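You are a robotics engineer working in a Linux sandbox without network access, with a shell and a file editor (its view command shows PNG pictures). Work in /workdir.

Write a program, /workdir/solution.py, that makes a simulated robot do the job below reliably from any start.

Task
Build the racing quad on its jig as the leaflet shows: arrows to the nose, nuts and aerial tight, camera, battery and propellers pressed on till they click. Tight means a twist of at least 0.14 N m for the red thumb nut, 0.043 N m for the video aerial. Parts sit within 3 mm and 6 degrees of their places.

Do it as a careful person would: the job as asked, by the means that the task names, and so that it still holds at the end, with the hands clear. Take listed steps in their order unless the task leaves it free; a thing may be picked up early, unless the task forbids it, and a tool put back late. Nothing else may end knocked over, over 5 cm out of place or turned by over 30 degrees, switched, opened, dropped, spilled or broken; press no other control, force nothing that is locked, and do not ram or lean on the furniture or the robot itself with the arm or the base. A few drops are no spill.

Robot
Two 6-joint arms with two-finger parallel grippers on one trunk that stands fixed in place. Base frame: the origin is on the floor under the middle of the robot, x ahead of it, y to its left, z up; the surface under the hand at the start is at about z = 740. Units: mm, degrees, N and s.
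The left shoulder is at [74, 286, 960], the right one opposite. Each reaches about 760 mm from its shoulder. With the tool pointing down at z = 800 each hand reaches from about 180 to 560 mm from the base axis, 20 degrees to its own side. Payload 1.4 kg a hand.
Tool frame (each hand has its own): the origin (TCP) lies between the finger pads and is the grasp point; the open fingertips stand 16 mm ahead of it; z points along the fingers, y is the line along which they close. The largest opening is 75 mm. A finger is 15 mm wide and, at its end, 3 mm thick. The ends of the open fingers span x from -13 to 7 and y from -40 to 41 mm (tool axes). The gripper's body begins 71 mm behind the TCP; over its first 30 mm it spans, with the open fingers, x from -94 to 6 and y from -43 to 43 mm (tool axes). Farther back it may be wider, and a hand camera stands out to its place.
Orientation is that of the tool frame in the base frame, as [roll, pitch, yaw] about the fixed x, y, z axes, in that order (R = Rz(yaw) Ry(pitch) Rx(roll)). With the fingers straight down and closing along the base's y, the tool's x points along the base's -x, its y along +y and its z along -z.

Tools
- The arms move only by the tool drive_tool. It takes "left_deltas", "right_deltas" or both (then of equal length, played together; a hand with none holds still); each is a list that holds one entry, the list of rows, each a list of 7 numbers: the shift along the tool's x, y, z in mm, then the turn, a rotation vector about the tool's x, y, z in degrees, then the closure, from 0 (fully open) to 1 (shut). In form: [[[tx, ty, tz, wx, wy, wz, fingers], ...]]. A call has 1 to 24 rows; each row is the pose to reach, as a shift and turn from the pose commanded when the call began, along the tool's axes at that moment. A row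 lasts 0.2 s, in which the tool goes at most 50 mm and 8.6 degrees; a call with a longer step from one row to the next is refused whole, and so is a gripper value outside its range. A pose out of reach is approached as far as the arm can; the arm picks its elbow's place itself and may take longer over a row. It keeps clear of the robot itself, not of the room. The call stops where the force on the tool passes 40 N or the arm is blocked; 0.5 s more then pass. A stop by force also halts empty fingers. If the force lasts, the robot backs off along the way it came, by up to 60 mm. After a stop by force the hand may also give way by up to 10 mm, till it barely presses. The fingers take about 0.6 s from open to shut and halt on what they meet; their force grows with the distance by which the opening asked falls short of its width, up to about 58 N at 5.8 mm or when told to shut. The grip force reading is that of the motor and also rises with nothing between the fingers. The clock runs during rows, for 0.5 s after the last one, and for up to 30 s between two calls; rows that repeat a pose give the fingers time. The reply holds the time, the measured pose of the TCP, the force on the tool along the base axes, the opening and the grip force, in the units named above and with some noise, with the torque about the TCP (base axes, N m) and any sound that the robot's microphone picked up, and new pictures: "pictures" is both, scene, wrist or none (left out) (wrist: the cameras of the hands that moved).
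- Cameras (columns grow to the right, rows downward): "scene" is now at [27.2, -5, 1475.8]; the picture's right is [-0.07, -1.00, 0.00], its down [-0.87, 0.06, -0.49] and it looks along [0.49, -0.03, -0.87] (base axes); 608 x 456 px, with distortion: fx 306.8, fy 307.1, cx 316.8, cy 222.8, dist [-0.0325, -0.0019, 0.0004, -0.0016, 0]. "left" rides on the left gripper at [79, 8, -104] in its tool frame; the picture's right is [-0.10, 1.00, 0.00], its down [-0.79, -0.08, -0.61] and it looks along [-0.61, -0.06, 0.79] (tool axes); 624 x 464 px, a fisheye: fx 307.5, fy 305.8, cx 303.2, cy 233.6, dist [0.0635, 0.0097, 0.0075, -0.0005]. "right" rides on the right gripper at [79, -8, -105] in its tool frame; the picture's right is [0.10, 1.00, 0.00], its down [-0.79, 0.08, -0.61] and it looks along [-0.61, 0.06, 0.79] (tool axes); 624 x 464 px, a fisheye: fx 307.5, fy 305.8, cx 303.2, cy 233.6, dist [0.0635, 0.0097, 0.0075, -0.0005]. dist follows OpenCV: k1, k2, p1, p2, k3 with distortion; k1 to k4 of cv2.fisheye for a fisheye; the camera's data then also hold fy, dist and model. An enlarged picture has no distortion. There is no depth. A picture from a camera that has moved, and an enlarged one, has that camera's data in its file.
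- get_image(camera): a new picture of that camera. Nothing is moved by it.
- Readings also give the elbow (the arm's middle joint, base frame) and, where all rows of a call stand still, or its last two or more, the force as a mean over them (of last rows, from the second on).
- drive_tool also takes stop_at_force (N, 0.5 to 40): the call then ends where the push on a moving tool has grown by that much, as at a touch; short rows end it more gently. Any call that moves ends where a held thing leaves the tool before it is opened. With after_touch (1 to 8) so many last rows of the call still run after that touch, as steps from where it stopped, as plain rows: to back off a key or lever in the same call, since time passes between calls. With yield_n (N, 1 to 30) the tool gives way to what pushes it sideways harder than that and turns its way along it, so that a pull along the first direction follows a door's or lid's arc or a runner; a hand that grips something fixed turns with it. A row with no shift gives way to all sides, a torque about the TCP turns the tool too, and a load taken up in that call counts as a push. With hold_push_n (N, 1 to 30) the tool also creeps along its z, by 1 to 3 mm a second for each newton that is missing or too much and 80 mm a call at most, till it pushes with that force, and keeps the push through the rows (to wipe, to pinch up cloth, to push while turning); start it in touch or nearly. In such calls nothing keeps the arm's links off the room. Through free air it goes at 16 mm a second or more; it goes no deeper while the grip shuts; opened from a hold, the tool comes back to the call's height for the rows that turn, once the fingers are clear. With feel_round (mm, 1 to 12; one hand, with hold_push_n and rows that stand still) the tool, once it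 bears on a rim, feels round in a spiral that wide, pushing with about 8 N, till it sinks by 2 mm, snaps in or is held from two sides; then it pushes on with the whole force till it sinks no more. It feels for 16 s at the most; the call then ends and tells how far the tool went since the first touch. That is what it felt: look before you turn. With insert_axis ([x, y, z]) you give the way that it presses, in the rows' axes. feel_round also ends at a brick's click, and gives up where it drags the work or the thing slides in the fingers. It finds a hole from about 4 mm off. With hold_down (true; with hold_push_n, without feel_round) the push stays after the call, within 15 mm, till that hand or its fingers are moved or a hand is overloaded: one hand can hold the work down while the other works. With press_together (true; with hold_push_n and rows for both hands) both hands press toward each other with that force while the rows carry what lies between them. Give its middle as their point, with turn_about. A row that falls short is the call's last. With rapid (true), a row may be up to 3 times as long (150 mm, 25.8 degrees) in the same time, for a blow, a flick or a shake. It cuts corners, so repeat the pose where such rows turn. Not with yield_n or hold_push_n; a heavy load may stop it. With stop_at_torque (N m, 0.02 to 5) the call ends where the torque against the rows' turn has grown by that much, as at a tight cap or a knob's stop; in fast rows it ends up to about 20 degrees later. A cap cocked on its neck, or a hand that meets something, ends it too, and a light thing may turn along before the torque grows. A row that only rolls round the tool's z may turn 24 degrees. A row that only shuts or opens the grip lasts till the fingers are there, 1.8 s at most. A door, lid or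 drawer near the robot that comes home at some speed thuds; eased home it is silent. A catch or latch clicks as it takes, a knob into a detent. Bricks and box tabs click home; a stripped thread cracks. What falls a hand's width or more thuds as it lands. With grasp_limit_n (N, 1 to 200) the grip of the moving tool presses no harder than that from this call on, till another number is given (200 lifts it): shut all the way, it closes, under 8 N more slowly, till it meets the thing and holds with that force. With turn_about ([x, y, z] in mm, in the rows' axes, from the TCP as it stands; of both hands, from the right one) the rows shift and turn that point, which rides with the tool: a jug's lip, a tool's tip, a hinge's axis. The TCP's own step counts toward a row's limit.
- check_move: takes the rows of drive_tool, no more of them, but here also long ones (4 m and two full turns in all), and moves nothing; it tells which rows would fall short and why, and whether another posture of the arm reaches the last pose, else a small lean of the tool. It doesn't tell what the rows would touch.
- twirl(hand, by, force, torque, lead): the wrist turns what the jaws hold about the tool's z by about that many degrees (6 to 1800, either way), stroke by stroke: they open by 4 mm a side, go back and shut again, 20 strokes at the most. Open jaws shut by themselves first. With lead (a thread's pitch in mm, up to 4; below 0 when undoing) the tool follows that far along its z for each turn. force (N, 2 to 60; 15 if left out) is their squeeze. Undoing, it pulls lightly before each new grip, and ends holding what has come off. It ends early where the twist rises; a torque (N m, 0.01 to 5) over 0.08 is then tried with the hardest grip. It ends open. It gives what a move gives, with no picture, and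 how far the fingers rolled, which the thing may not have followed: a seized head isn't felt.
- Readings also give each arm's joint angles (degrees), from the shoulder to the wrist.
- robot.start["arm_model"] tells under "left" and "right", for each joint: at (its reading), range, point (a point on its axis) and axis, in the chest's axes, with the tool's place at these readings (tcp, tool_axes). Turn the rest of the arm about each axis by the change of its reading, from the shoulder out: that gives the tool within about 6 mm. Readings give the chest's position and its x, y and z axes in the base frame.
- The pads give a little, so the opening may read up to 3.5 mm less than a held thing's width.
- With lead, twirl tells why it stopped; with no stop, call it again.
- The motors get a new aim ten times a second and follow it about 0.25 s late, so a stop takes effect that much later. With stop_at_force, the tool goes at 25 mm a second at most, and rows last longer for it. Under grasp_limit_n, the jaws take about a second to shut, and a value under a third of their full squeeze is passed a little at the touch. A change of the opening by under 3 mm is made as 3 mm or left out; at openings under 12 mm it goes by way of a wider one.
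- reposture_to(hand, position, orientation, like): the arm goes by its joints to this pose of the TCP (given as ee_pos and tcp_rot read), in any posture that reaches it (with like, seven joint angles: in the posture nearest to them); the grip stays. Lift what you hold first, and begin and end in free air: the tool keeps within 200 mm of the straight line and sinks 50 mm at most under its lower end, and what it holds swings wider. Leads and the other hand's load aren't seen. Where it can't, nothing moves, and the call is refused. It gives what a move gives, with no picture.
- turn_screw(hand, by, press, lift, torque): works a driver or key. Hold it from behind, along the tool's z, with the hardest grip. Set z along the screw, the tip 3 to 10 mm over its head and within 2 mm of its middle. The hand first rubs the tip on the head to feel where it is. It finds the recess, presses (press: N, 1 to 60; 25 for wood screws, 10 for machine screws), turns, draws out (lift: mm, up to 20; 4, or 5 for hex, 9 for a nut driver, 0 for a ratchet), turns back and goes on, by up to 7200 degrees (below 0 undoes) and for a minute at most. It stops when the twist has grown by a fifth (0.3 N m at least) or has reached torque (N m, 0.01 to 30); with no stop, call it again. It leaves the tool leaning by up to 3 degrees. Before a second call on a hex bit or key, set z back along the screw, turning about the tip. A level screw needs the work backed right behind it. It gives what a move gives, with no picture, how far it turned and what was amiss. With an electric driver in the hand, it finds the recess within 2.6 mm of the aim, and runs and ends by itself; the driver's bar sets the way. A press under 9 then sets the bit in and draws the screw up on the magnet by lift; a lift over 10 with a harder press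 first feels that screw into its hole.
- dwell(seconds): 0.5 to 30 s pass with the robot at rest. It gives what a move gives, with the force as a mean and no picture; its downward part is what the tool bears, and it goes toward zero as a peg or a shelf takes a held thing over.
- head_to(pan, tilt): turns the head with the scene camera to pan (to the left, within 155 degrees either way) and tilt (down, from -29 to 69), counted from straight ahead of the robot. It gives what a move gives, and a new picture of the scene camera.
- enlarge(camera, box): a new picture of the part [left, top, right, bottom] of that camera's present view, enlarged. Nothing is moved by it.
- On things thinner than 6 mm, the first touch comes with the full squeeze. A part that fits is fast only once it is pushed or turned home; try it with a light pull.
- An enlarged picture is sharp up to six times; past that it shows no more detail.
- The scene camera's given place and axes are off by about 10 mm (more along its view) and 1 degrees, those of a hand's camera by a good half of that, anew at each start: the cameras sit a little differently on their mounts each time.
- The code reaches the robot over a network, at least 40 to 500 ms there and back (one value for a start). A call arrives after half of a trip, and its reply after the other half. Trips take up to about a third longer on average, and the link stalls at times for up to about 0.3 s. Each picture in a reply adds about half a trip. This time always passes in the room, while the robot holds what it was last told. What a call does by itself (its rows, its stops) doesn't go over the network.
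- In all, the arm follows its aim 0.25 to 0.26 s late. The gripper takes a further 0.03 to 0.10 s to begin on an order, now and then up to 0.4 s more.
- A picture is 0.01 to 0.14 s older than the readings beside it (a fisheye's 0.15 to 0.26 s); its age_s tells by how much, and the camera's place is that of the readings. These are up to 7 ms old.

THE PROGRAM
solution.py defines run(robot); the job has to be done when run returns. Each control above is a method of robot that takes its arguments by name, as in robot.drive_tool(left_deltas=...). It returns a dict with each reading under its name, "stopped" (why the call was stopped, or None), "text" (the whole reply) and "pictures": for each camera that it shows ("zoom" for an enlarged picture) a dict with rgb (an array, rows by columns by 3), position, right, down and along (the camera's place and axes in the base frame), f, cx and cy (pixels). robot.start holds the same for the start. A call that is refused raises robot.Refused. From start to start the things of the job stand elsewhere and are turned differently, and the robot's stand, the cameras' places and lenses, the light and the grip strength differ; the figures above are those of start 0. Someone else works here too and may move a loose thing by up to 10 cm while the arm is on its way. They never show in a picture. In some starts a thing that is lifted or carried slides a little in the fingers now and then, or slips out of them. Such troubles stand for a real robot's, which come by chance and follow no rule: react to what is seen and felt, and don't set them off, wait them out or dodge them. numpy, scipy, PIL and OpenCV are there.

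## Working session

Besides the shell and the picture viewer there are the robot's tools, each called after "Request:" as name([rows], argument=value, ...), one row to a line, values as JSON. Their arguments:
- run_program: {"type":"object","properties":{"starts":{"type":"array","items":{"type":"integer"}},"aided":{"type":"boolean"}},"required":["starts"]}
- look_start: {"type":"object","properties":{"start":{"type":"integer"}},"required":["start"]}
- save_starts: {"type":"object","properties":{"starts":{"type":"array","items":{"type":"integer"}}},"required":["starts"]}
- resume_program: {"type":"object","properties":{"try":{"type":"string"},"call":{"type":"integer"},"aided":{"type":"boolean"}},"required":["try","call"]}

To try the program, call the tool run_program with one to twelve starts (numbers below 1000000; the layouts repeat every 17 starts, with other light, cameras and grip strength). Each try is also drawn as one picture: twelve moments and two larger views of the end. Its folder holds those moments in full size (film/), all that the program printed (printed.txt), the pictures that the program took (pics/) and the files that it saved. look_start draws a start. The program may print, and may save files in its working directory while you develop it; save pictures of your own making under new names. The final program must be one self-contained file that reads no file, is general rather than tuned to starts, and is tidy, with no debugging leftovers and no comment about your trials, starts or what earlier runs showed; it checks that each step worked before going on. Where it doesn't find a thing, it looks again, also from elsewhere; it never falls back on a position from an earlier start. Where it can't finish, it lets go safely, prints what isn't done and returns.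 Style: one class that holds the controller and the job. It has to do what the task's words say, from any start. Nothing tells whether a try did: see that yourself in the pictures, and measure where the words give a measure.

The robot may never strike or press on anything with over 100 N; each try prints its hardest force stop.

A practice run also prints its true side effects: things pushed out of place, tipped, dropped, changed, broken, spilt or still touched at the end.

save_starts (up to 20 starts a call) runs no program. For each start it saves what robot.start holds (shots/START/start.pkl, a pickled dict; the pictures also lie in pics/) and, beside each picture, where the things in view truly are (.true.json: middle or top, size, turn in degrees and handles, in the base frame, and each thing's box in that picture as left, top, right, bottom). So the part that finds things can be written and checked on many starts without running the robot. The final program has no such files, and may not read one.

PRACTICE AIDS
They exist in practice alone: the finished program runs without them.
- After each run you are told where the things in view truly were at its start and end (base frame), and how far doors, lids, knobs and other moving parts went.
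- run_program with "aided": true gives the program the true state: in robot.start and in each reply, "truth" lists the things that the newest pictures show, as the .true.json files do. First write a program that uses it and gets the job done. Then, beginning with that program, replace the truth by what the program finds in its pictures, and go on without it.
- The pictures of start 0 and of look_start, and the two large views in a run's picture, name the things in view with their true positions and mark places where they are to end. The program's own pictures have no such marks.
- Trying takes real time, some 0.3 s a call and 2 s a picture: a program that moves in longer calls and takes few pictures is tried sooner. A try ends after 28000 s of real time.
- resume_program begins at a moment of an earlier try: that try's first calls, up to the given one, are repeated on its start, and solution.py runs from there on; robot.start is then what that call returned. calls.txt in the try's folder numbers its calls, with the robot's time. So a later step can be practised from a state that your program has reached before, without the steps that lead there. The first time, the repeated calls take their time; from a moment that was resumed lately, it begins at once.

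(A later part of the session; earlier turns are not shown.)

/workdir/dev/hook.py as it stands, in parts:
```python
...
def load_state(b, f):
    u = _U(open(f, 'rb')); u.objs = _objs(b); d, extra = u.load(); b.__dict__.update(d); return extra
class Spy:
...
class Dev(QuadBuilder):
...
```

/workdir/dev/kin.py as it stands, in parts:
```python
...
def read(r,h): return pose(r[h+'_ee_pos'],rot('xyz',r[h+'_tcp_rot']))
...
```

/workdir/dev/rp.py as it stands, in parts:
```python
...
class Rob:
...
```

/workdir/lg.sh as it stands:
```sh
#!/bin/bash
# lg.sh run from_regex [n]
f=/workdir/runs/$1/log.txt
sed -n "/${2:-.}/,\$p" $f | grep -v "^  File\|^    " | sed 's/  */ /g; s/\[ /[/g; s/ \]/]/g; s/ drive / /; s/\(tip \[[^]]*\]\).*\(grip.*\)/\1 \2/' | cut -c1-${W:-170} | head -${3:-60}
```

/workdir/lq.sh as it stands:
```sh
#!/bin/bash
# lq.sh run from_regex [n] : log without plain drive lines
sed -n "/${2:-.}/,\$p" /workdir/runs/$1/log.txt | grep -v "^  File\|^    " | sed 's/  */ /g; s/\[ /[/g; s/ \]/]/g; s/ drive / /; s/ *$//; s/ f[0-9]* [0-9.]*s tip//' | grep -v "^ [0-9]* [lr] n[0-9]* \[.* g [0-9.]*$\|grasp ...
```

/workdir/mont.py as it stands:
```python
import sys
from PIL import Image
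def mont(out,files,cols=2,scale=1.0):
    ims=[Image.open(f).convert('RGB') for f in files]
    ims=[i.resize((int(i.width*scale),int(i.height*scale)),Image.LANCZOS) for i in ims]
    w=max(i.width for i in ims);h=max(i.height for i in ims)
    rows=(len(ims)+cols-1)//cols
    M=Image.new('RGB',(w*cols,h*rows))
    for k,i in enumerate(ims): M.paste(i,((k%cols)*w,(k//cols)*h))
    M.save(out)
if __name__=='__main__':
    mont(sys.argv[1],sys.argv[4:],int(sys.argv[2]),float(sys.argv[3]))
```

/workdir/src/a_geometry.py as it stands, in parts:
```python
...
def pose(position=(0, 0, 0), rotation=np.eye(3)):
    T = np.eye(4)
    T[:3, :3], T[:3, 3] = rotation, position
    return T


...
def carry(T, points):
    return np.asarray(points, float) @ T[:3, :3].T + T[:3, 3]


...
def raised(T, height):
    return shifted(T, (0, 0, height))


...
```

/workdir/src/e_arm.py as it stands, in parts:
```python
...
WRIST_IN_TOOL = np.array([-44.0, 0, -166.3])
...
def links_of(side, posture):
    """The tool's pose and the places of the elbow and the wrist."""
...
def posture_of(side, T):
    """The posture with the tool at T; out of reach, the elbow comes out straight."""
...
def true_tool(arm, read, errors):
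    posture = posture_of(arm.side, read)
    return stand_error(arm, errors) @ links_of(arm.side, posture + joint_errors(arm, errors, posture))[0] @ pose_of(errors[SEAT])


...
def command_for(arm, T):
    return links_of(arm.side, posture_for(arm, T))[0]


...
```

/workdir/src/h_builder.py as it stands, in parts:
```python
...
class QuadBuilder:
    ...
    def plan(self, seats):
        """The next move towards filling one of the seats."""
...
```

```bash
cd /workdir; for s in 0 4 7 12; do echo == $s; W=210 ./lq.sh 015_start$s . 400 | grep -v "LOOK\|insert miss\|inserted\|MOVE\|mount\|is_on True" | sed 's/ open .* from/ from/' ; done
```

```text
== 0
SURVEY gone [] new n 23
 pick bottom plate right cost 1.4 final w 46.1 at [3. -3. 38.] pitch 22 22 from [387. -401. 740.] to [479. -3. 762.]
 42 r n18 [490.4 0.1 810.2] F [3. 1. -1.] o 10.6 g 0.0 stopped in row 18 (right hand): the held thing left the tool; the commanded pose is now the measured one stopped in row 18 (right hand): the held thing lef
TROUBLE the bottom plate slipped out of the fingers
SURVEY gone [] new n 22
TROUBLE no way was found to move the bottom plate
SURVEY gone [] new n 22
TROUBLE no way was found to move the bottom plate
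SURVEY gone [] new n 22
TROUBLE no way was found to move the bottom plate
Traceback (most recent call last):
<run_path>.Trouble: no way was found to move the bottom plate

== 4
SURVEY gone [] new n 23
 pick bottom plate left cost 3.1 final w 33.5 at [-20. 0. 38.] pitch 22 22 from [354. -157. 754.] to [487. 86. 762.]
 pick purple arm left cost 1.4 final w 14 at [37. 0. 17.] pitch 0 0 from [370. 242. 740.] to [472. 71. 764.]
 pick green arm left cost 1.9 final w 14 at [41. -0. 18.] pitch 12 12 from [428. 245. 740.] to [471. 101. 765.]
 pick purple arm left cost 3.9 final w 14 at [11. 0. 18.] pitch 22 22 from [483. 218. 740.] to [502. 102. 764.]
 pick green arm left cost 16.4 final w 14 at [35. 0. 18.] pitch 22 22 from [380. 167. 740.] to [502. 72. 765.]
 pick red board left cost 5.4 final w 36.4 at [-3. 0. 18.] pitch 12 12 from [314. -8. 740.] to [487. 86. 770.]
 pick blue board right cost 15.8 stop w 50.2 at [-1. 1. 20.] pitch -22 -22 from [510. -282. 740.] to [300. 99. 740.]
TROUBLE the hand's camera did not find its bearings
TROUBLE in recover the hand's camera did not find its bearings
TROUBLE in recover the hand's camera did not find its bearings
TROUBLE in recover the hand's camera did not find its bearings
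Traceback (most recent call last):
<run_path>.Trouble: the hand's camera did not find its bearings

== 7
SURVEY gone [] new n 23
 pick bottom plate right cost 0.3 final w 46.1 at [3. 3. 38.] pitch 12 12 from [356. -420. 740.] to [418. -8. 762.]
 is_on False [-0.2 4.2 7.4 0.6 0.3 -0.5]
 pick purple arm left cost 0.1 final w 14 at [37. 0. 17.] pitch 0 0 from [310. 182. 740.] to [433. 8. 764.]
 pick green arm left cost 2.0 final w 14 at [41. -0. 18.] pitch 12 12 from [379. 153. 740.] to [403. 7. 765.]
 pick purple arm left cost 1.9 final w 14 at [41. -0. 18.] pitch 12 12 from [437. 123. 740.] to [403. -23. 764.]
 is_on False [0.4 2.7 40.8 0.9 2.5 -0.2]
 pick green arm right cost 2.5 final w 14 at [49. 0. 18.] pitch 12 12 from [261. 120. 740.] to [434. -23. 764.]
 is_on False [0.1 4.9 41.1 0.8 4.4 0.4]
 pick red board left cost 6.3 final w 50.2 at [-4. -4. 20.] pitch 22 22 from [239. -177. 740.] to [418. -8. 769.]
 pick blue board right cost 0.3 final w 50.2 at [2. 2. 19.] pitch 12 12 from [429. -332. 740.] to [418. -8. 782.]
 is_on False [-2.1 3.3 23.9 0.7 0.8 -0.1]
 pick yellow board right cost 1.6 final w 50.2 at [2. 2. 19.] pitch 12 12 from [483. -194. 740.] to [418. -8. 794.]
 pick camera left cost 35.0 stop w 26.3 at [-3. 12. 13.] pitch -16 -15 from [406. 100. 750.] to [270. -125. 750.]
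 pick camera left cost 19.5 stop w 27.8 at [4. 9. 29.] pitch 47 -43 from [272. -125. 750.] to [287. 142. 740.]
 pick camera right cost 0.4 final w 19.2 at [2. -0. 32.] pitch 0 0 from [286. 142. 740.] to [419. -85. 764.]
 is_on False [-0.3 3.4 15. 0.8 2.1 -0.1]
 pick sleeve right cost 0.0 final w 12 at [3. -0. 42.] pitch 0 0 from [537. -232. 746.] to [420. -60. 764.]
 is_on False [0.8 -3. 53.4 -0.8 -0.2 0.2]
 is_on False [0.5 -3. 53.4 -0.8 -0.7 0.8]
 is_on False [2.8 -3.3 53.6 -0.7 -1. 0.]
TROUBLE the sleeve did not go on
 313 r n17 [264.2 -98. 804.1] F [-2. -1. 1.] o 0.0 g 7.8 stopped in row 5 (right hand): the held thing left the tool; the commanded pose is now the measured one stopped in row 5 (right hand): the held thing lef
TROUBLE in recover the sleeve slipped out of the fingers
SURVEY gone [] new n 22
 pick sleeve right cost 0.1 final w 12 at [3. -0. 42.] pitch 0 0 from [536. -176. 746.] to [419. -60. 764.]
TROUBLE no way was found to move the sleeve
SURVEY gone [] new n 22
TROUBLE no way was found to move the sleeve
Traceback (most recent call last):
<run_path>.Trouble: no way was found to move the sleeve

== 12
SURVEY gone [] new n 23
 pick bottom plate right cost 1.3 final w 33.5 at [19. -0. 38.] pitch 12 12 from [269. -177. 754.] to [402. 66. 762.]
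 pick purple arm left cost 0.0 final w 14 at [37. 0. 17.] pitch 0 0 from [339. 205. 740.] to [417. 82. 764.]
 pick purple arm left cost 1.2 final w 14 at [37. 0. 17.] pitch 0 0 from [400. 292. 740.] to [387. 51. 765.]
 pick green arm left cost 1.8 final w 14 at [49. 0. 18.] pitch 12 12 from [270. 62. 740.] to [418. 51. 764.]
 pick green arm left cost 0.7 final w 14 at [41. -0. 18.] pitch 12 12 from [292. 129. 740.] to [387. 81. 765.]
 pick red board right cost 7.8 final w 36.4 at [-0. -3. 19.] pitch 22 22 from [258. -290. 740.] to [402. 66. 770.]
 pick blue board right cost 1.2 final w 50.2 at [4. -4. 20.] pitch 22 22 from [325. -330. 740.] to [402. 66. 782.]
 pick yellow board right cost 1.2 final w 50.2 at [4. -4. 20.] pitch 22 22 from [448. -228. 740.] to [402. 66. 794.]
 pick camera left cost 90.1 stop w 19.2 at [-8. 0. 3.] pitch 39 39 from [507. 373. 766.] to [295. 230. 766.]
TROUBLE the hand's camera did not find its bearings
SURVEY gone ['ca'] new ca[497 376 750]t90 n 23
 pick camera left cost 50.5 stop w 27.8 at [4. -11. 13.] pitch 30 30 from [497. 376. 750.] to [286. 215. 750.]
 200 l n14 [521.7 365.8 851.5] F [1. -1. -0.] o 39.9 g 0.0 stopped in row 14 (left hand): the arm was blocked (forearm on something outside); the commanded pose is now the measured one the left forearm leant on
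TROUBLE the left arm was stopped: stopped in row 14 (left hand): the arm was blocked (forearm on something outside); the commanded pose is now the measured one
 201 l n4 [517.5 364.9 869.7] F [3. 0. -0.] o 39.9 g 0.1 the left forearm leant on something, up to 5 N stops so far: 1
 202 l n11 [299.9 343.4 1123.7] F [1. -0. 1.] o 39.9 g 0.0 stops so far: 1
SURVEY gone [] new n 23
 pick camera left cost 50.5 stop w 27.8 at [4. -11. 13.] pitch 30 30 from [497. 376. 750.] to [286. 215. 750.]
 215 l n14 [524.6 367.3 855.7] F [-7. -3. 2.] o 39.9 g 0.0 the left forearm leant on something, up to 31 N hardest press of base, trunk or arm so far: 31 N stops so far: 1
 216 l n17 [520.9 364.3 856.7] F [-0. -0. -0.] o 39.9 g 0.0 stopped in row 3 (left hand): the arm was blocked (forearm on something outside); the commanded pose is now the measured one the left forearm leant on
TROUBLE the left arm was stopped: stopped in row 3 (left hand): the arm was blocked (forearm on something outside); the commanded pose is now the measured one
 217 l n4 [515.7 362.3 873.5] F [1. 0. -0.] o 39.9 g 0.0 the left forearm leant on something, up to 8 N hardest press of base, trunk or arm so far: 31 N stops so far: 2
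 218 l n10 [300.5 343. 1120.7] F [1. -0. 0.] o 39.9 g 0.2 hardest press of base, trunk or arm so far: 31 N stops so far: 2
SURVEY gone [] new n 23
 pick camera left cost 50.5 stop w 27.8 at [4. -11. 13.] pitch 30 30 from [497. 376. 750.] to [286. 215. 750.]
 231 l n14 [527.6 368.7 860.] F [-6. -2. 2.] o 39.9 g 0.0 the left forearm leant on something, up to 33 N hardest press of base, trunk or arm so far: 33 N stops so far: 2
 232 l n17 [524. 364.9 861.6] F [-0. -0. -1.] o 39.9 g 0.0 stopped in row 3 (left hand): the arm was blocked (forearm on something outside); the commanded pose is now the measured one the left forearm leant on 
TROUBLE the left arm was stopped: stopped in row 3 (left hand): the arm was blocked (forearm on something outside); the commanded pose is now the measured one
Traceback (most recent call last):
<run_path>.Trouble: the left arm was stopped: stopped in row 3 (left hand): the arm was blocked (forearm on something outside); the commanded pose is now the measured one
```

```bash
cd /workdir; cat > dev/t19.py <<'E'
exec(open('/workdir/dev/rp.py').read().split("if __name__")[0])
def state(run,k):
    b=Dev(Spy(Rob(run)));load_state(b,f'/workdir/runs/{run}/state{k}.pkl');return b
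def nextmove(b):
    step=[s for s in b.steps if any(x.part is None for x in s)][0];return b.plan([x for x in step if x.part is None])
if __name__=='__main__':
    b=state('015_start12',10);m=nextmove(b);arm=m.arm;T=raised(m.start@m.grasp.T,60);C=command_for(arm,T);print(C[:3,3],posture_of('left',C))
    for rd in (521.7,365.8,851.5),(527.6,368.7,860):
        R=pose(rd,C[:3,:3]);H=true_tool(arm,R,arm.errors);q=posture_of('left',R);_,e,w=links_of('left',q)
        for mid,n in b.walls:
            d=lambda p:np.round((mid-p)@n)
            print(n,'tcp',d(H[:3,3]),'elbow',d(e),'wrist',d(w),'lean',d(carry(H,WRIST_IN_TOOL)),'corners',d(carry(H,[(-94,43,-71),(-94,-43,-71),(6,43,-101),(6,-43,-101)])),'cam',d(carry(H,(79,8,-104))),'n in tool',n@H[:3,:3])
E
python dev/t19.py; W=220 ./lg.sh 015_start0 "MOVE 0" 30 | cut -c1-150; python mont.py v/a.png 2 1 runs/015_start12/film/08* runs/015_start12/film/10* runs/015_start0/ov38.jpg runs/015_start0/ov40.jpg; ls runs/015_start12/film runs/015_start0/ov*
```

```text
[523.1 368.5 820.8] [ 12.8  37.9  92.6  27.3 -22.1 -40.9]
[ 0.7  0.7 -0. ] tcp 68.0 elbow 281.0 wrist 84.0 lean 78.0 corners [ 17. 101.  38. 122.] cam 85.0 n in tool [-0.2  1.   0.1]
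[ 0.7 -0.7 -0. ] tcp 491.0 elbow 673.0 wrist 544.0 lean 535.0 corners [455. 438. 555. 537.] cam 611.0 n in tool [-0.8 -0.2  0.5]
[ 0.9  0.  -0.3] tcp 81.0 elbow 455.0 wrist 207.0 lean 174.0 corners [ 60. 105. 132. 176.] cam 189.0 n in tool [-0.5  0.5  0.7]
[ 0.7  0.7 -0. ] tcp 62.0 elbow 278.0 wrist 78.0 lean 71.0 corners [ 11.  95.  32. 116.] cam 79.0 n in tool [-0.2  1.   0.1]
[ 0.7 -0.7 -0. ] tcp 489.0 elbow 672.0 wrist 542.0 lean 533.0 corners [453. 435. 552. 535.] cam 609.0 n in tool [-0.8 -0.2  0.5]
[ 0.9  0.  -0.3] tcp 79.0 elbow 452.0 wrist 204.0 lean 171.0 corners [ 58. 102. 129. 174.] cam 186.0 n in tool [-0.5  0.5  0.7]
MOVE 0 done 0 call 23
 pick bottom plate right cost 1.4 final w 46.1 at [3. -3. 38.] pitch 22 22 open 62.1 62.1 from [387. -401. 740.] to [479. -3. 762.]
 24 r n23 [392.8 -390.8 837.2] F [-1. -0. -0.] o 62.0 g 0.2 
 25 r n17 [393.1 -392. 820.5] F [-0. 0. -0.] o 62.0 g 0.1 
 miss [0.8 0.8 2.] [0.1 -0.2 -0.1] r342
 26 LOOK f317 0.1s tip [-1.5 0. 2.3 -0.2 0.7 0.2] tr97 bopl78
 27 r n17 [393.6 -392.6 777.3] F [0. -0. -0.] o 62.0 g 0.0 
 miss [0.1 -0.2 0.9] [0. -0. 0.] r342
 28 LOOK f397 0.1s tip [-0.3 1. -0.5 0. 0.3 0.] tr98 bopl70
 29 r n19 [394.8 -392.7 777.6] F [0. -0. 0.] o 62.0 g 0.1 
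 miss [0.8 -0.4 0.6] [0. -0.2 0.] r342
 30 LOOK f392 0.1s tip [0.1 0.4 0.1 -0. 0.1 0.] tr98 topl100 bopl70
 31 r n19 [393.6 -393.2 777.1] F [-0. 1. 1.] o 62.0 g 0.1 
 miss [-0.4 -0.6 0.1] [0.1 -0.1 -0.1] r342
 32 LOOK f394 0.1s tip [0.1 -0. 0. -0. 0. 0.] tr100 bopl70
 33 r n19 [394. -392.6 776.8] F [-1. 0. -0.] o 62.0 g 0.1 
 miss [0. -0.2 -0.1] [0.1 -0.3 -0.1] r342
 34 LOOK f393 0.1s tip [-0. 0.3 0. -0. 0. -0.] tr100 bopl72
 35 r n1 {'grasp_limit_n': 45.0} [394.6 -392. 776.2] F [0. 1. 2.] o 45.2 g 40.0 
 36 r n5 [391.3 -390.9 810.1] F [1. 1. -2.] o 45.2 g 40.5 
 37 r n24 [477.5 -220.5 825.3] F [-2. -1. -0.] o 44.5 g 40.2 
 38 r n24 [485.9 -16.9 834.7] F [3. 3. -1.] o 44.5 g 40.5 
 39 r n1 [483.5 -7.8 834.2] F [0. 1. -1.] o 44.5 g 40.1 
 40 r n17 [480.2 -8.4 820.4] F [-2. -3. 6.] o 44.4 g 39.6 
 miss [-4.3 -2.4 7.9] [-0.5 0.8 -0.4] r510
 41 LOOK f408 0.4s tip [-0.1 -1.8 0. 0.1 0.1 0.] grip [4.2 0.2 3.3 -0.4 3.9 0.5] SLID
 42 r n18 [490.4 0.1 810.2] F [3. 1. -1.] o 10.6 g 0.0 stopped in row 18 (right hand): the held thing left the tool; the commanded pose is now the mea
TROUBLE the bottom plate slipped out of the fingers
 43 r n4 [489.7 -1.4 834.1] F [0. 0. 0.] o 0.0 g 42.9 
 44 r n17 [302.1 -344.1 1127.7] F [-0. 1. -1.] o 0.0 g 42.0 
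runs/015_start0/ov15.jpg
runs/015_start0/ov17.jpg
runs/015_start0/ov21.jpg
runs/015_start0/ov23.jpg
runs/015_start0/ov26.jpg
runs/015_start0/ov28.jpg
runs/015_start0/ov30.jpg
runs/015_start0/ov32.jpg
runs/015_start0/ov34.jpg
runs/015_start0/ov41.jpg

runs/015_start12/film:
00_0s.png
01_29s.png
02_50s.png
03_86s.png
04_106s.png
05_136s.png
06_171s.png
07_218s.png
08_265s.png
09_331s.png
10_389s.png
11_437s.pngTraceback (most recent call last):
  File "/workdir/mont.py", line 12, in <module>
    mont(sys.argv[1],sys.argv[4:],int(sys.argv[2]),float(sys.argv[3]))
    ~~~~^^^^^^^^^^^^^^^^^^^^^^^^^^^^^^^^^^^^^^^^^^^^^^^^^^^^^^^^^^^^^^
  File "/workdir/mont.py", line 4, in mont
    ims=[Image.open(f).convert('RGB') for f in files]
         ~~~~~~~~~~^^^
    fp = builtins.open(filename, "rb")
FileNotFoundError: [Errno 2] No such file or directory: 'runs/015_start0/ov38.jpg'
```

```bash
cd /workdir; ls runs/015_start7/ov*.jpg | tr '\n' ' ' | sed 's/runs.015_start7.//g'; echo; W=160 ./lg.sh 015_start7 "pick sleeve" 75 | grep -v "MOVE\|insert miss" | sed -n 8,62p;  python mont.py v/a.png 3 0.8 runs/015_start0/ov34.jpg runs/015_start0/ov41.jpg runs/015_start0/film/11*
```

```text
ov102.jpg ov106.jpg ov111.jpg ov113.jpg ov115.jpg ov122.jpg ov124.jpg ov126.jpg ov130.jpg ov133.jpg ov137.jpg ov141.jpg ov143.jpg ov148.jpg ov15.jpg ov150.jpg ov153.jpg ov157.jpg ov161.jpg ov163.jpg ov17.jpg ov170.jpg ov172.jpg ov174.jpg ov178.jpg ov181.jpg ov185.jpg ov189.jpg ov191.jpg ov199.jpg ov201.jpg ov204.jpg ov208.jpg ov21.jpg ov212.jpg ov214.jpg ov219.jpg ov221.jpg ov228.jpg ov23.jpg ov230.jpg ov232.jpg ov238.jpg ov246.jpg ov248.jpg ov250.jpg ov252.jpg ov254.jpg ov259.jpg ov26.jpg ov261.jpg ov263.jpg ov267.jpg ov269.jpg ov272.jpg ov276.jpg ov279.jpg ov28.jpg ov281.jpg ov283.jpg ov285.jpg ov291.jpg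 ov293.jpg ov297.jpg ov299.jpg ov301.jpg ov303.jpg ov307.jpg ov309.jpg ov328.jpg ov330.jpg ov332.jpg ov334.jpg ov336.jpg ov34.jpg ov342.jpg ov345.jpg ov349.jpg ov36.jpg ov40.jpg ov42.jpg ov46.jpg ov50.jpg ov52.jpg ov57.jpg ov60.jpg ov64.jpg ov68.jpg ov70.jpg ov75.jpg ov78.jpg ov82.jpg ov85.jpg ov87.jpg ov93.jpg ov95.jpg ov99.jpg 
 281 LOOK f895 0.1s tip [0.3 0.7 0.5 0.1 -0.1 -0.1] ra93 ae49 sl70 sl75
 282 r n19 [528.8 -225.8 789.2] F [-0. -0. -0.] o 28.1 g 0.1 
 miss [1.6 -0.3 1.6] [0.1 -0.8 -0.] r480
 283 LOOK f895 0.1s tip [-0. 0.1 0.1 -0. -0.1 0.] ra94 ae50 sl71 sl75
 284 r n19 [527.7 -225.5 787.7] F [0. 0. 0.] o 28.1 g 0.1 
 miss [0.5 -0.1 0.1] [0.1 -0.5 -0.1] r481
 285 LOOK f896 0.1s tip [-0.1 -0.3 -0.1 -0. -0. 0.] ra90 ae60 sl73 sl67
 286 r n1 {'grasp_limit_n': 45.0} [526.8 -225.8 785.7] F [-2. 0. -0.] o 10.4 g 42.1 
 287 r n5 [523.8 -226.5 817.8] F [1. 0. -1.] o 10.9 g 0.5 
 288 r n24 [435. -102. 862.5] F [3. 1. -1.] o 10.4 g 41.5 
 289 r n14 [413.1 -41.4 885.6] F [-2. -0. -0.] o 10.4 g 41.7 
 290 r n17 [412.4 -39.7 866.3] F [1. 1. 1.] o 10.4 g 41.6 
 miss [-2. 0.2 -1.8] [-0.1 -0. 0.1] r433
 291 LOOK f888 1.1s tip [0.4 -0.5 0.1 0.1 -0.1 0.2] grip [-0.3 0.1 -1.5 -0.3 -0.4 -0.1] SLID
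 292 r n23 [415.8 -38.1 858.9] F [0. -0. 6.] o 10.4 g 41.7 
 inserted [0.6 -2.2 52.4 -0.9 -0.2 0.1]
 293 LOOK f863 1.1s tip [0.6 -0.7 0.9 -0. -0. 0.1] grip [-0. -0. -0. 0. -0.1 -0.] 
 is_on False [0.8 -3. 53.4 -0.8 -0.2 0.2]
 294 r n3 [414.1 -39.1 869.4] F [0. -0. -0.] o 10.4 g 42.2 
 295 r n1 [411.6 -39.4 883.2] F [-1. -0. -2.] o 10.4 g 41.8 
 296 r n17 [413.9 -37.8 866.7] F [-1. -1. -1.] o 10.4 g 42.2 
 miss [0.1 1. 1.] [0.2 -0.2 -0.] r433
 297 LOOK f887 0.5s tip [-0.4 0.9 -0.1 0.1 0.1 -0.2] grip [-0. -0.1 0. -0.1 -0. -0.] 
 298 r n18 [413.9 -40.1 864.] F [-2. -1. -0.] o 10.4 g 42.5 
 miss [-0.5 -0.1 -1.9] [0.2 -0. 0.1] r433
 299 LOOK f888 0.5s tip [0.4 -0.3 -0.1 0. -0. 0.] grip [0. -0.1 0.1 0.1 -0. 0.] 
 300 r n18 [413.6 -39.2 866.2] F [-2. -1. 0.] o 10.4 g 42.1 
 miss [-0.4 0.4 -0.] [0.1 0.1 0.1] r433
 301 LOOK f888 0.4s tip [0.1 0.2 0.1 0. 0. -0.] grip [0. -0.1 0.1 0. -0.1 -0.] 
 302 r n23 [415.1 -38.9 859.] F [0. -0. 7.] o 10.4 g 41.4 
 inserted [0.8 -1.6 52.9 -0.7 -0.5 0.3]
 303 LOOK f865 1.0s tip [0.5 -0.6 0.7 0. 0.1 0.2] grip [-0. -0.1 0.1 -0.1 0.1 0.] 
 is_on False [0.5 -3. 53.4 -0.8 -0.7 0.8]
 304 r n3 [412.5 -39.8 867.1] F [-3. -2. -0.] o 10.4 g 41.8 
 305 r n1 [411.4 -40.2 883.8] F [-2. -0. -1.] o 10.4 g 41.7 
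 306 r n17 [413.4 -38.7 866.5] F [-0. 0. 0.] o 10.4 g 42.3 
 miss [0.2 0.6 0.9] [0.4 -0.2 0.2] r432
 307 LOOK f887 0.4s tip [0.2 0.3 -0.4 0. 0.1 -0.1] grip [-0. -0.1 0.1 0.1 -0.1 -0.] 
 308 r n23 [414.4 -37.1 859.2] F [0. 0. 7.] o 10.4 g 41.2 
 inserted [2.3 -2.6 53. -0.9 -1. 0.2]
 309 LOOK f866 1.2s tip [0.5 -0.6 0.8 0. 0. 0.1] grip [0.2 -0.1 -0.2 0.1 -0. 0.] SLID
 is_on False [2.8 -3.3 53.6 -0.7 -1. 0.]
 310 r n3 [412.7 -39. 867.5] F [0. 0. 0.] o 10.4 g 41.8 
TROUBLE the sleeve did not go on
 311 r n3 [412.8 -39.3 895.6] F [2. 2. -1.] o 10.4 g 41.8 
 312 r n20 [263.7 -95.1 810.2] F [-0. 1. 0.] o 10.4 g 41.4 
 313 r n17 [264.2 -98. 804.1] F [-2. -1. 1.] o 0.0 g 7.8 stopped in row 5 (right hand): the held thing left the tool; the commanded pose is now the measured one
TROUBLE in recover the sleeve slipped out of the fingers
 314 r n3 [262.7 -98.8 832.2] F [-0. 0. -1.] o 0.0 g 7.6 
 315 r n14 [299.8 -340.7 1123.4] F [0. 1. -0.] o 0.0 g 7.3 
SURVEY gone [] new n 22
 pick sleeve right cost 0.1 final w 12 at [3. -0. 42.] pitch 0 0 open 28.0 28.0 from [536. -176. 746.] to [419. -60. 764.]
 326 r n20 [528.7 -171.3 851.7] F [3. 1. 1.] o 28.1 g 0.0 
 327 r n17 [527.3 -169.1 828.9] F [-1. -0. -1.] o 28.1 g 0.0 
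 miss [-0.7 -0.7 0.] [0.1 0.1 0.1] r492
```

View /workdir/v/a.png

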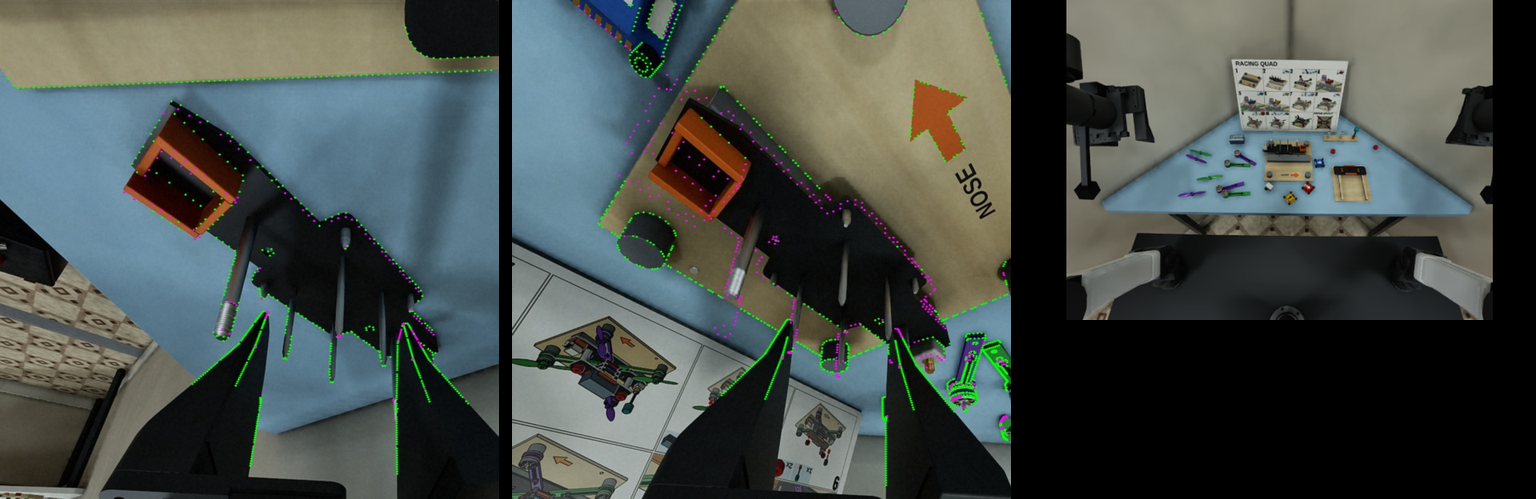

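```bash
cd /workdir && ls && wc -l src/*.py && cat src/a_geometry.py src/b_solids.py
```

```text
dev
ed
lg.sh
lq.sh
mk.sh
mont.py
old
pics
runs
shots
solution.py
src
src_v
start0
v
   85 src/a_geometry.py
  162 src/b_solids.py
  126 src/c_parts.py
   15 src/c_robot.py
  287 src/d_vision.py
  118 src/e_arm.py
  217 src/f_finding.py
  227 src/g_planning.py
   23 src/g_steps.py
  462 src/h_builder.py
 1722 total
"""Builds the racing quad on its jig.

Every part is known as a small solid model.  The head camera finds the parts; the hand
cameras fit the models to the edges in their pictures, which tells where a part lies, how
it sits in the fingers and where its seat is.  The same fits keep correcting the arms'
readings.  Lengths are in mm, angles in degrees, poses are 4 x 4 matrices.
"""
from copy import copy
from types import SimpleNamespace as Record

import cv2
import numpy as np
from scipy.spatial import ConvexHull
from scipy.spatial.transform import Rotation

cv2.setNumThreads(1)

# ---------------------------------------------------------------- poses

UP = np.array([0.0, 0.0, 1.0])
TABLE_Z = 740.0


def turn(axes, degrees):
    return Rotation.from_euler(axes, degrees, degrees=True).as_matrix()


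def pose(position=(0, 0, 0), rotation=np.eye(3)):
    T = np.eye(4)
    T[:3, :3], T[:3, 3] = rotation, position
    return T


def flat(x, y, z, yaw=0.0):
    return pose((x, y, z), turn("z", yaw))


def inverse(T):
    return pose(-T[:3, :3].T @ T[:3, 3], T[:3, :3].T)


def carry(T, points):
    return np.asarray(points, float) @ T[:3, :3].T + T[:3, 3]


def shifted(T, shift):
    return pose(shift) @ T


def raised(T, height):
    return shifted(T, (0, 0, height))


def step_of(T):
    """A pose as six numbers: its shift and its rotation vector."""
    return np.r_[T[:3, 3], Rotation.from_matrix(T[:3, :3]).as_rotvec(degrees=True)]


def pose_of(step):
    return pose(step[:3], Rotation.from_rotvec(step[3:], degrees=True).as_matrix())


def yaw_of(T):
    return np.degrees(np.arctan2(T[1, 0], T[0, 0]))


def tilt_of(T):
    return np.degrees(np.arccos(np.clip(T[2, 2], -1, 1)))


def wrap(angle, period=360.0):
    return (angle + period / 2) % period - period / 2


def norm(v):
    return np.linalg.norm(v, axis=-1)


def unit(v):
    return v / np.maximum(norm(v), 1e-9)[..., None]


def dot(a, b):
    return (a * b).sum(-1)


# ---------------------------------------------------------------- solid models
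# A shape is a set of convex solids, pierced by upright holes.  Its edges are kept as rows of
# (centre, tangent, outward direction, radius of the rounding, reach of the rounding, side).


def edge_rows(points, tangent, normal_a, normal_b, bevel):
    points, tangent, normal_a, normal_b = np.broadcast_arrays(points, tangent, normal_a, normal_b)
    outward = unit(normal_a + normal_b)
    reach = dot(outward, normal_a)[:, None]
    centre = points - outward * bevel / reach
    return np.hstack([centre, tangent, outward, 0 * reach + bevel, reach, 0 * reach])


def along(a, b, spacing=1.5):
    count = max(1, round(norm(b - a) / spacing + 0.013))
    return a + (b - a) * ((np.arange(count) + 0.5) / count)[:, None]


def rim(x, y, radius, z, slope_a, slope_b, bevel=0.0):
    """A round edge between two faces whose normals are given as (outward, upward)."""
    count = max(12, round(4 * radius + 0.013))
    angle = np.arange(count) * 2 * np.pi / count
    out = np.c_[np.cos(angle), np.sin(angle), 0 * angle]
    return edge_rows(out * radius + (x, y, z), np.cross(UP, out), out * slope_a[0] + UP * slope_a[1],
                     out * slope_b[0] + UP * slope_b[1], bevel)


def solid(corners, colour, edges):
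    hull = ConvexHull(corners)
    faces = hull.equations[np.unique(hull.equations.round(4) + 0.0, axis=0, return_index=True)[1]]
    return Record(corners=np.asarray(corners, float), faces=faces, colour=colour, edges=edges)


def slab(outline, z0, z1, colour, bevel=0.0):
    """A convex outline, given anticlockwise, drawn up from z0 to z1."""
    foot = np.c_[outline, np.full(len(outline), z0)]
    top = foot + UP * (z1 - z0)
    tangents = unit(np.roll(foot, -1, 0) - foot)
    normals = np.cross(tangents, UP)
    edges = []
    for i in range(len(foot)):
        j = (i + 1) % len(foot)
        edges.append(edge_rows(along(top[i], top[j]), tangents[i], normals[i], UP, bevel))
        if z1 - z0 > 0.5:
            edges.append(edge_rows(along(foot[i], foot[j]), tangents[i], normals[i], -UP, bevel))
            edges.append(edge_rows(along(foot[j], top[j]), UP, normals[i], normals[j], bevel))
    return solid(np.vstack([foot, top]), colour, np.vstack(edges))


def box(x0, x1, y0, y1, z0, z1, colour, bevel=0.0):
    return slab([(x0, y0), (x1, y0), (x1, y1), (x0, y1)], z0, z1, colour, bevel)


def rounded(half_x, half_y, radius):
    """The outline of a rectangle with round corners."""
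    angles = np.radians([(quarter + t) * 90 for quarter in range(4) for t in (0, 0.25, 0.5, 0.75, 1)])
    signs = np.repeat([(1, 1), (-1, 1), (-1, -1), (1, -1)], 5, 0)
    return signs * (half_x - radius, half_y - radius) + radius * np.c_[np.cos(angles), np.sin(angles)]


def lathed(x, y, profile, colour, bevel=0.0):
    """A convex round body on an upright axis; the profile lists (radius, z) from below."""
    profile = np.array(profile, float)
    runs = unit(np.diff(profile, axis=0))
    slopes = [(0, -1), *np.c_[runs[:, 1], -runs[:, 0]], (0, 1)]
    edges = [rim(x, y, r, z, slopes[i], slopes[i + 1], bevel) for i, (r, z) in enumerate(profile)]
    for a, b in zip(profile, profile[1:]):
        edges += [[(x, y, z, 0, 0, 1, 0, 0, 0, r, 1, side) for r, z in along(a, b) for side in (-1, 1)]]
    sides = 16 if len(profile) < 3 else 12
    angle = np.arange(sides) * 2 * np.pi / sides
    corners = [(x + 1.01 * r * np.cos(a), y + 1.01 * r * np.sin(a), z) for r, z in profile for a in angle]
    return solid(corners, colour, np.vstack(edges))


def disc(x, y, radius, z0, z1, colour, bevel=0.0):
    return lathed(x, y, [(radius, z0), (radius, z1)], colour, bevel)


def faceted(corners, colour, bevel=0.0):
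    """The convex hull of some corners."""
    hull, edges = ConvexHull(corners), []
    for i, triangle in enumerate(hull.simplices):
        for k, j in enumerate(hull.neighbors[i]):
            normal_a, normal_b = hull.equations[[i, j], :3]
            if j > i and normal_a @ normal_b < 0.97:
                a, b = hull.points[np.delete(triangle, k)]
                edges.append(edge_rows(along(a, b, 1.0), unit(b - a), normal_a, normal_b, bevel))
    return solid(corners, colour, np.vstack(edges))


def moved(piece, T):
    edges = piece.edges.copy()
    edges[:, :3] = carry(T, edges[:, :3])
    edges[:, 3:6], edges[:, 6:9] = edges[:, 3:6] @ T[:3, :3].T, edges[:, 6:9] @ T[:3, :3].T
    return solid(carry(T, piece.corners), piece.colour, edges)


def arrow(x0, x1, x2, y, half_shaft, half_head, z, colour):
    """A printed arrow that points along x."""
    return [box(x0, x1, y - half_shaft, y + half_shaft, z - 0.3, z + 0.05, colour),
            slab([(x1, y - half_head), (x2, y), (x1, y + half_head)], z - 0.3, z + 0.05, colour)]


def shape(solids, holes=()):
    """Joins solids; a hole is (x, y, radius, foot z, top z)."""
    faces = np.tile([0, 0, 0, -1.0], (len(solids), max(len(s.faces) for s in solids), 1))
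    for k, s in enumerate(solids):
        faces[k, :len(s.faces)] = s.faces
    edges = [s.edges for s in solids]
    for x, y, radius, z0, z1 in holes:
        edges += [rim(x, y, radius, z1, (-1, 0), (0, 1)), rim(x, y, radius, z0, (-1, 0), (0, -1))]
    middles = np.array([(s.corners.min(0) + s.corners.max(0)) / 2 for s in solids])
    radii = np.array([norm(s.corners - m).max() for s, m in zip(solids, middles)])
    corners = np.vstack([s.corners for s in solids])
    middle = (corners.min(0) + corners.max(0)) / 2
    return Record(solids=solids, faces=faces, colours=np.array([s.colour for s in solids], float), holes=holes,
                  edges=np.vstack(edges), middles=middles, radii=radii, corners=corners, middle=middle,
                  radius=norm(corners - middle).max())


def cast(form, eye, rays):
    """How far each ray from the eye goes till it meets the shape, and the colour and normal there."""
    depth, colour, normal = np.full(len(rays), np.inf), np.zeros((len(rays), 3)), np.zeros((len(rays), 3))
    offsets = form.middles - eye
    ray, piece = np.nonzero(dot(offsets, offsets) - (rays @ offsets.T) ** 2 < form.radii ** 2)
    if not len(ray):
        return depth, colour, normal
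    faces, ways = form.faces[piece], rays[ray]
    rate = np.einsum("nkj,nj->nk", faces[..., :3], ways)
    rate[rate == 0] = 1e-12
    crossing = -(form.faces[..., :3] @ eye + form.faces[..., 3])[piece] / rate
    entries = np.where(rate < 0, crossing, -np.inf)
    face = entries.argmax(1)
    enter, leave = entries.max(1), np.where(rate > 0, crossing, np.inf).min(1)
    normals = faces[np.arange(len(ray)), face, :3]
    for x, y, radius, _, _ in form.holes:
        start = eye[:2] - (x, y)
        inside = norm(start + ways[:, :2] * np.maximum(enter, 0)[:, None]) < radius
        a, b = dot(ways[inside, :2], ways[inside, :2]) + 1e-12, ways[inside, :2] @ start
        enter[inside] = (np.sqrt(np.maximum(b * b - a * (start @ start - radius ** 2), 0)) - b) / a
        normals[inside] = -UP
    hits = np.nonzero((enter < leave) & (enter > 0))[0]
    hits = hits[np.argsort(-enter[hits])]
    depth[ray[hits]], colour[ray[hits]], normal[ray[hits]] = enter[hits], form.colours[piece[hits]], normals[hits]
    return depth, colour, normal


def edge_points(form, eye):
    """Where the shape's edges show from the eye: points, tangents, and which of them are outlines."""
    centre, tangent, outward = form.edges[:, :3], form.edges[:, 3:6], form.edges[:, 6:9]
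    radius, reach, side = form.edges[:, 9:].T
    sight = unit(centre - eye)
    across = unit(np.cross(tangent, sight))
    lean = dot(across, outward)
    across *= np.where(side != 0, side, np.sign(lean))[:, None]
    outline = (side != 0) | (np.abs(lean) > reach)
    points = centre + radius[:, None] * np.where(outline[:, None], across, outward)
    usable = (outline | (dot(outward, sight) < 0)) & (np.abs(dot(tangent, sight)) < 0.97)
    return Record(points=points, tangent=tangent, across=across, outline=outline, usable=usable,
                  bevel=np.where(side != 0, 0, radius), bulge=np.abs(side) * np.sqrt(2 * radius / (1.02 - dot(tangent, sight) ** 2)))
```

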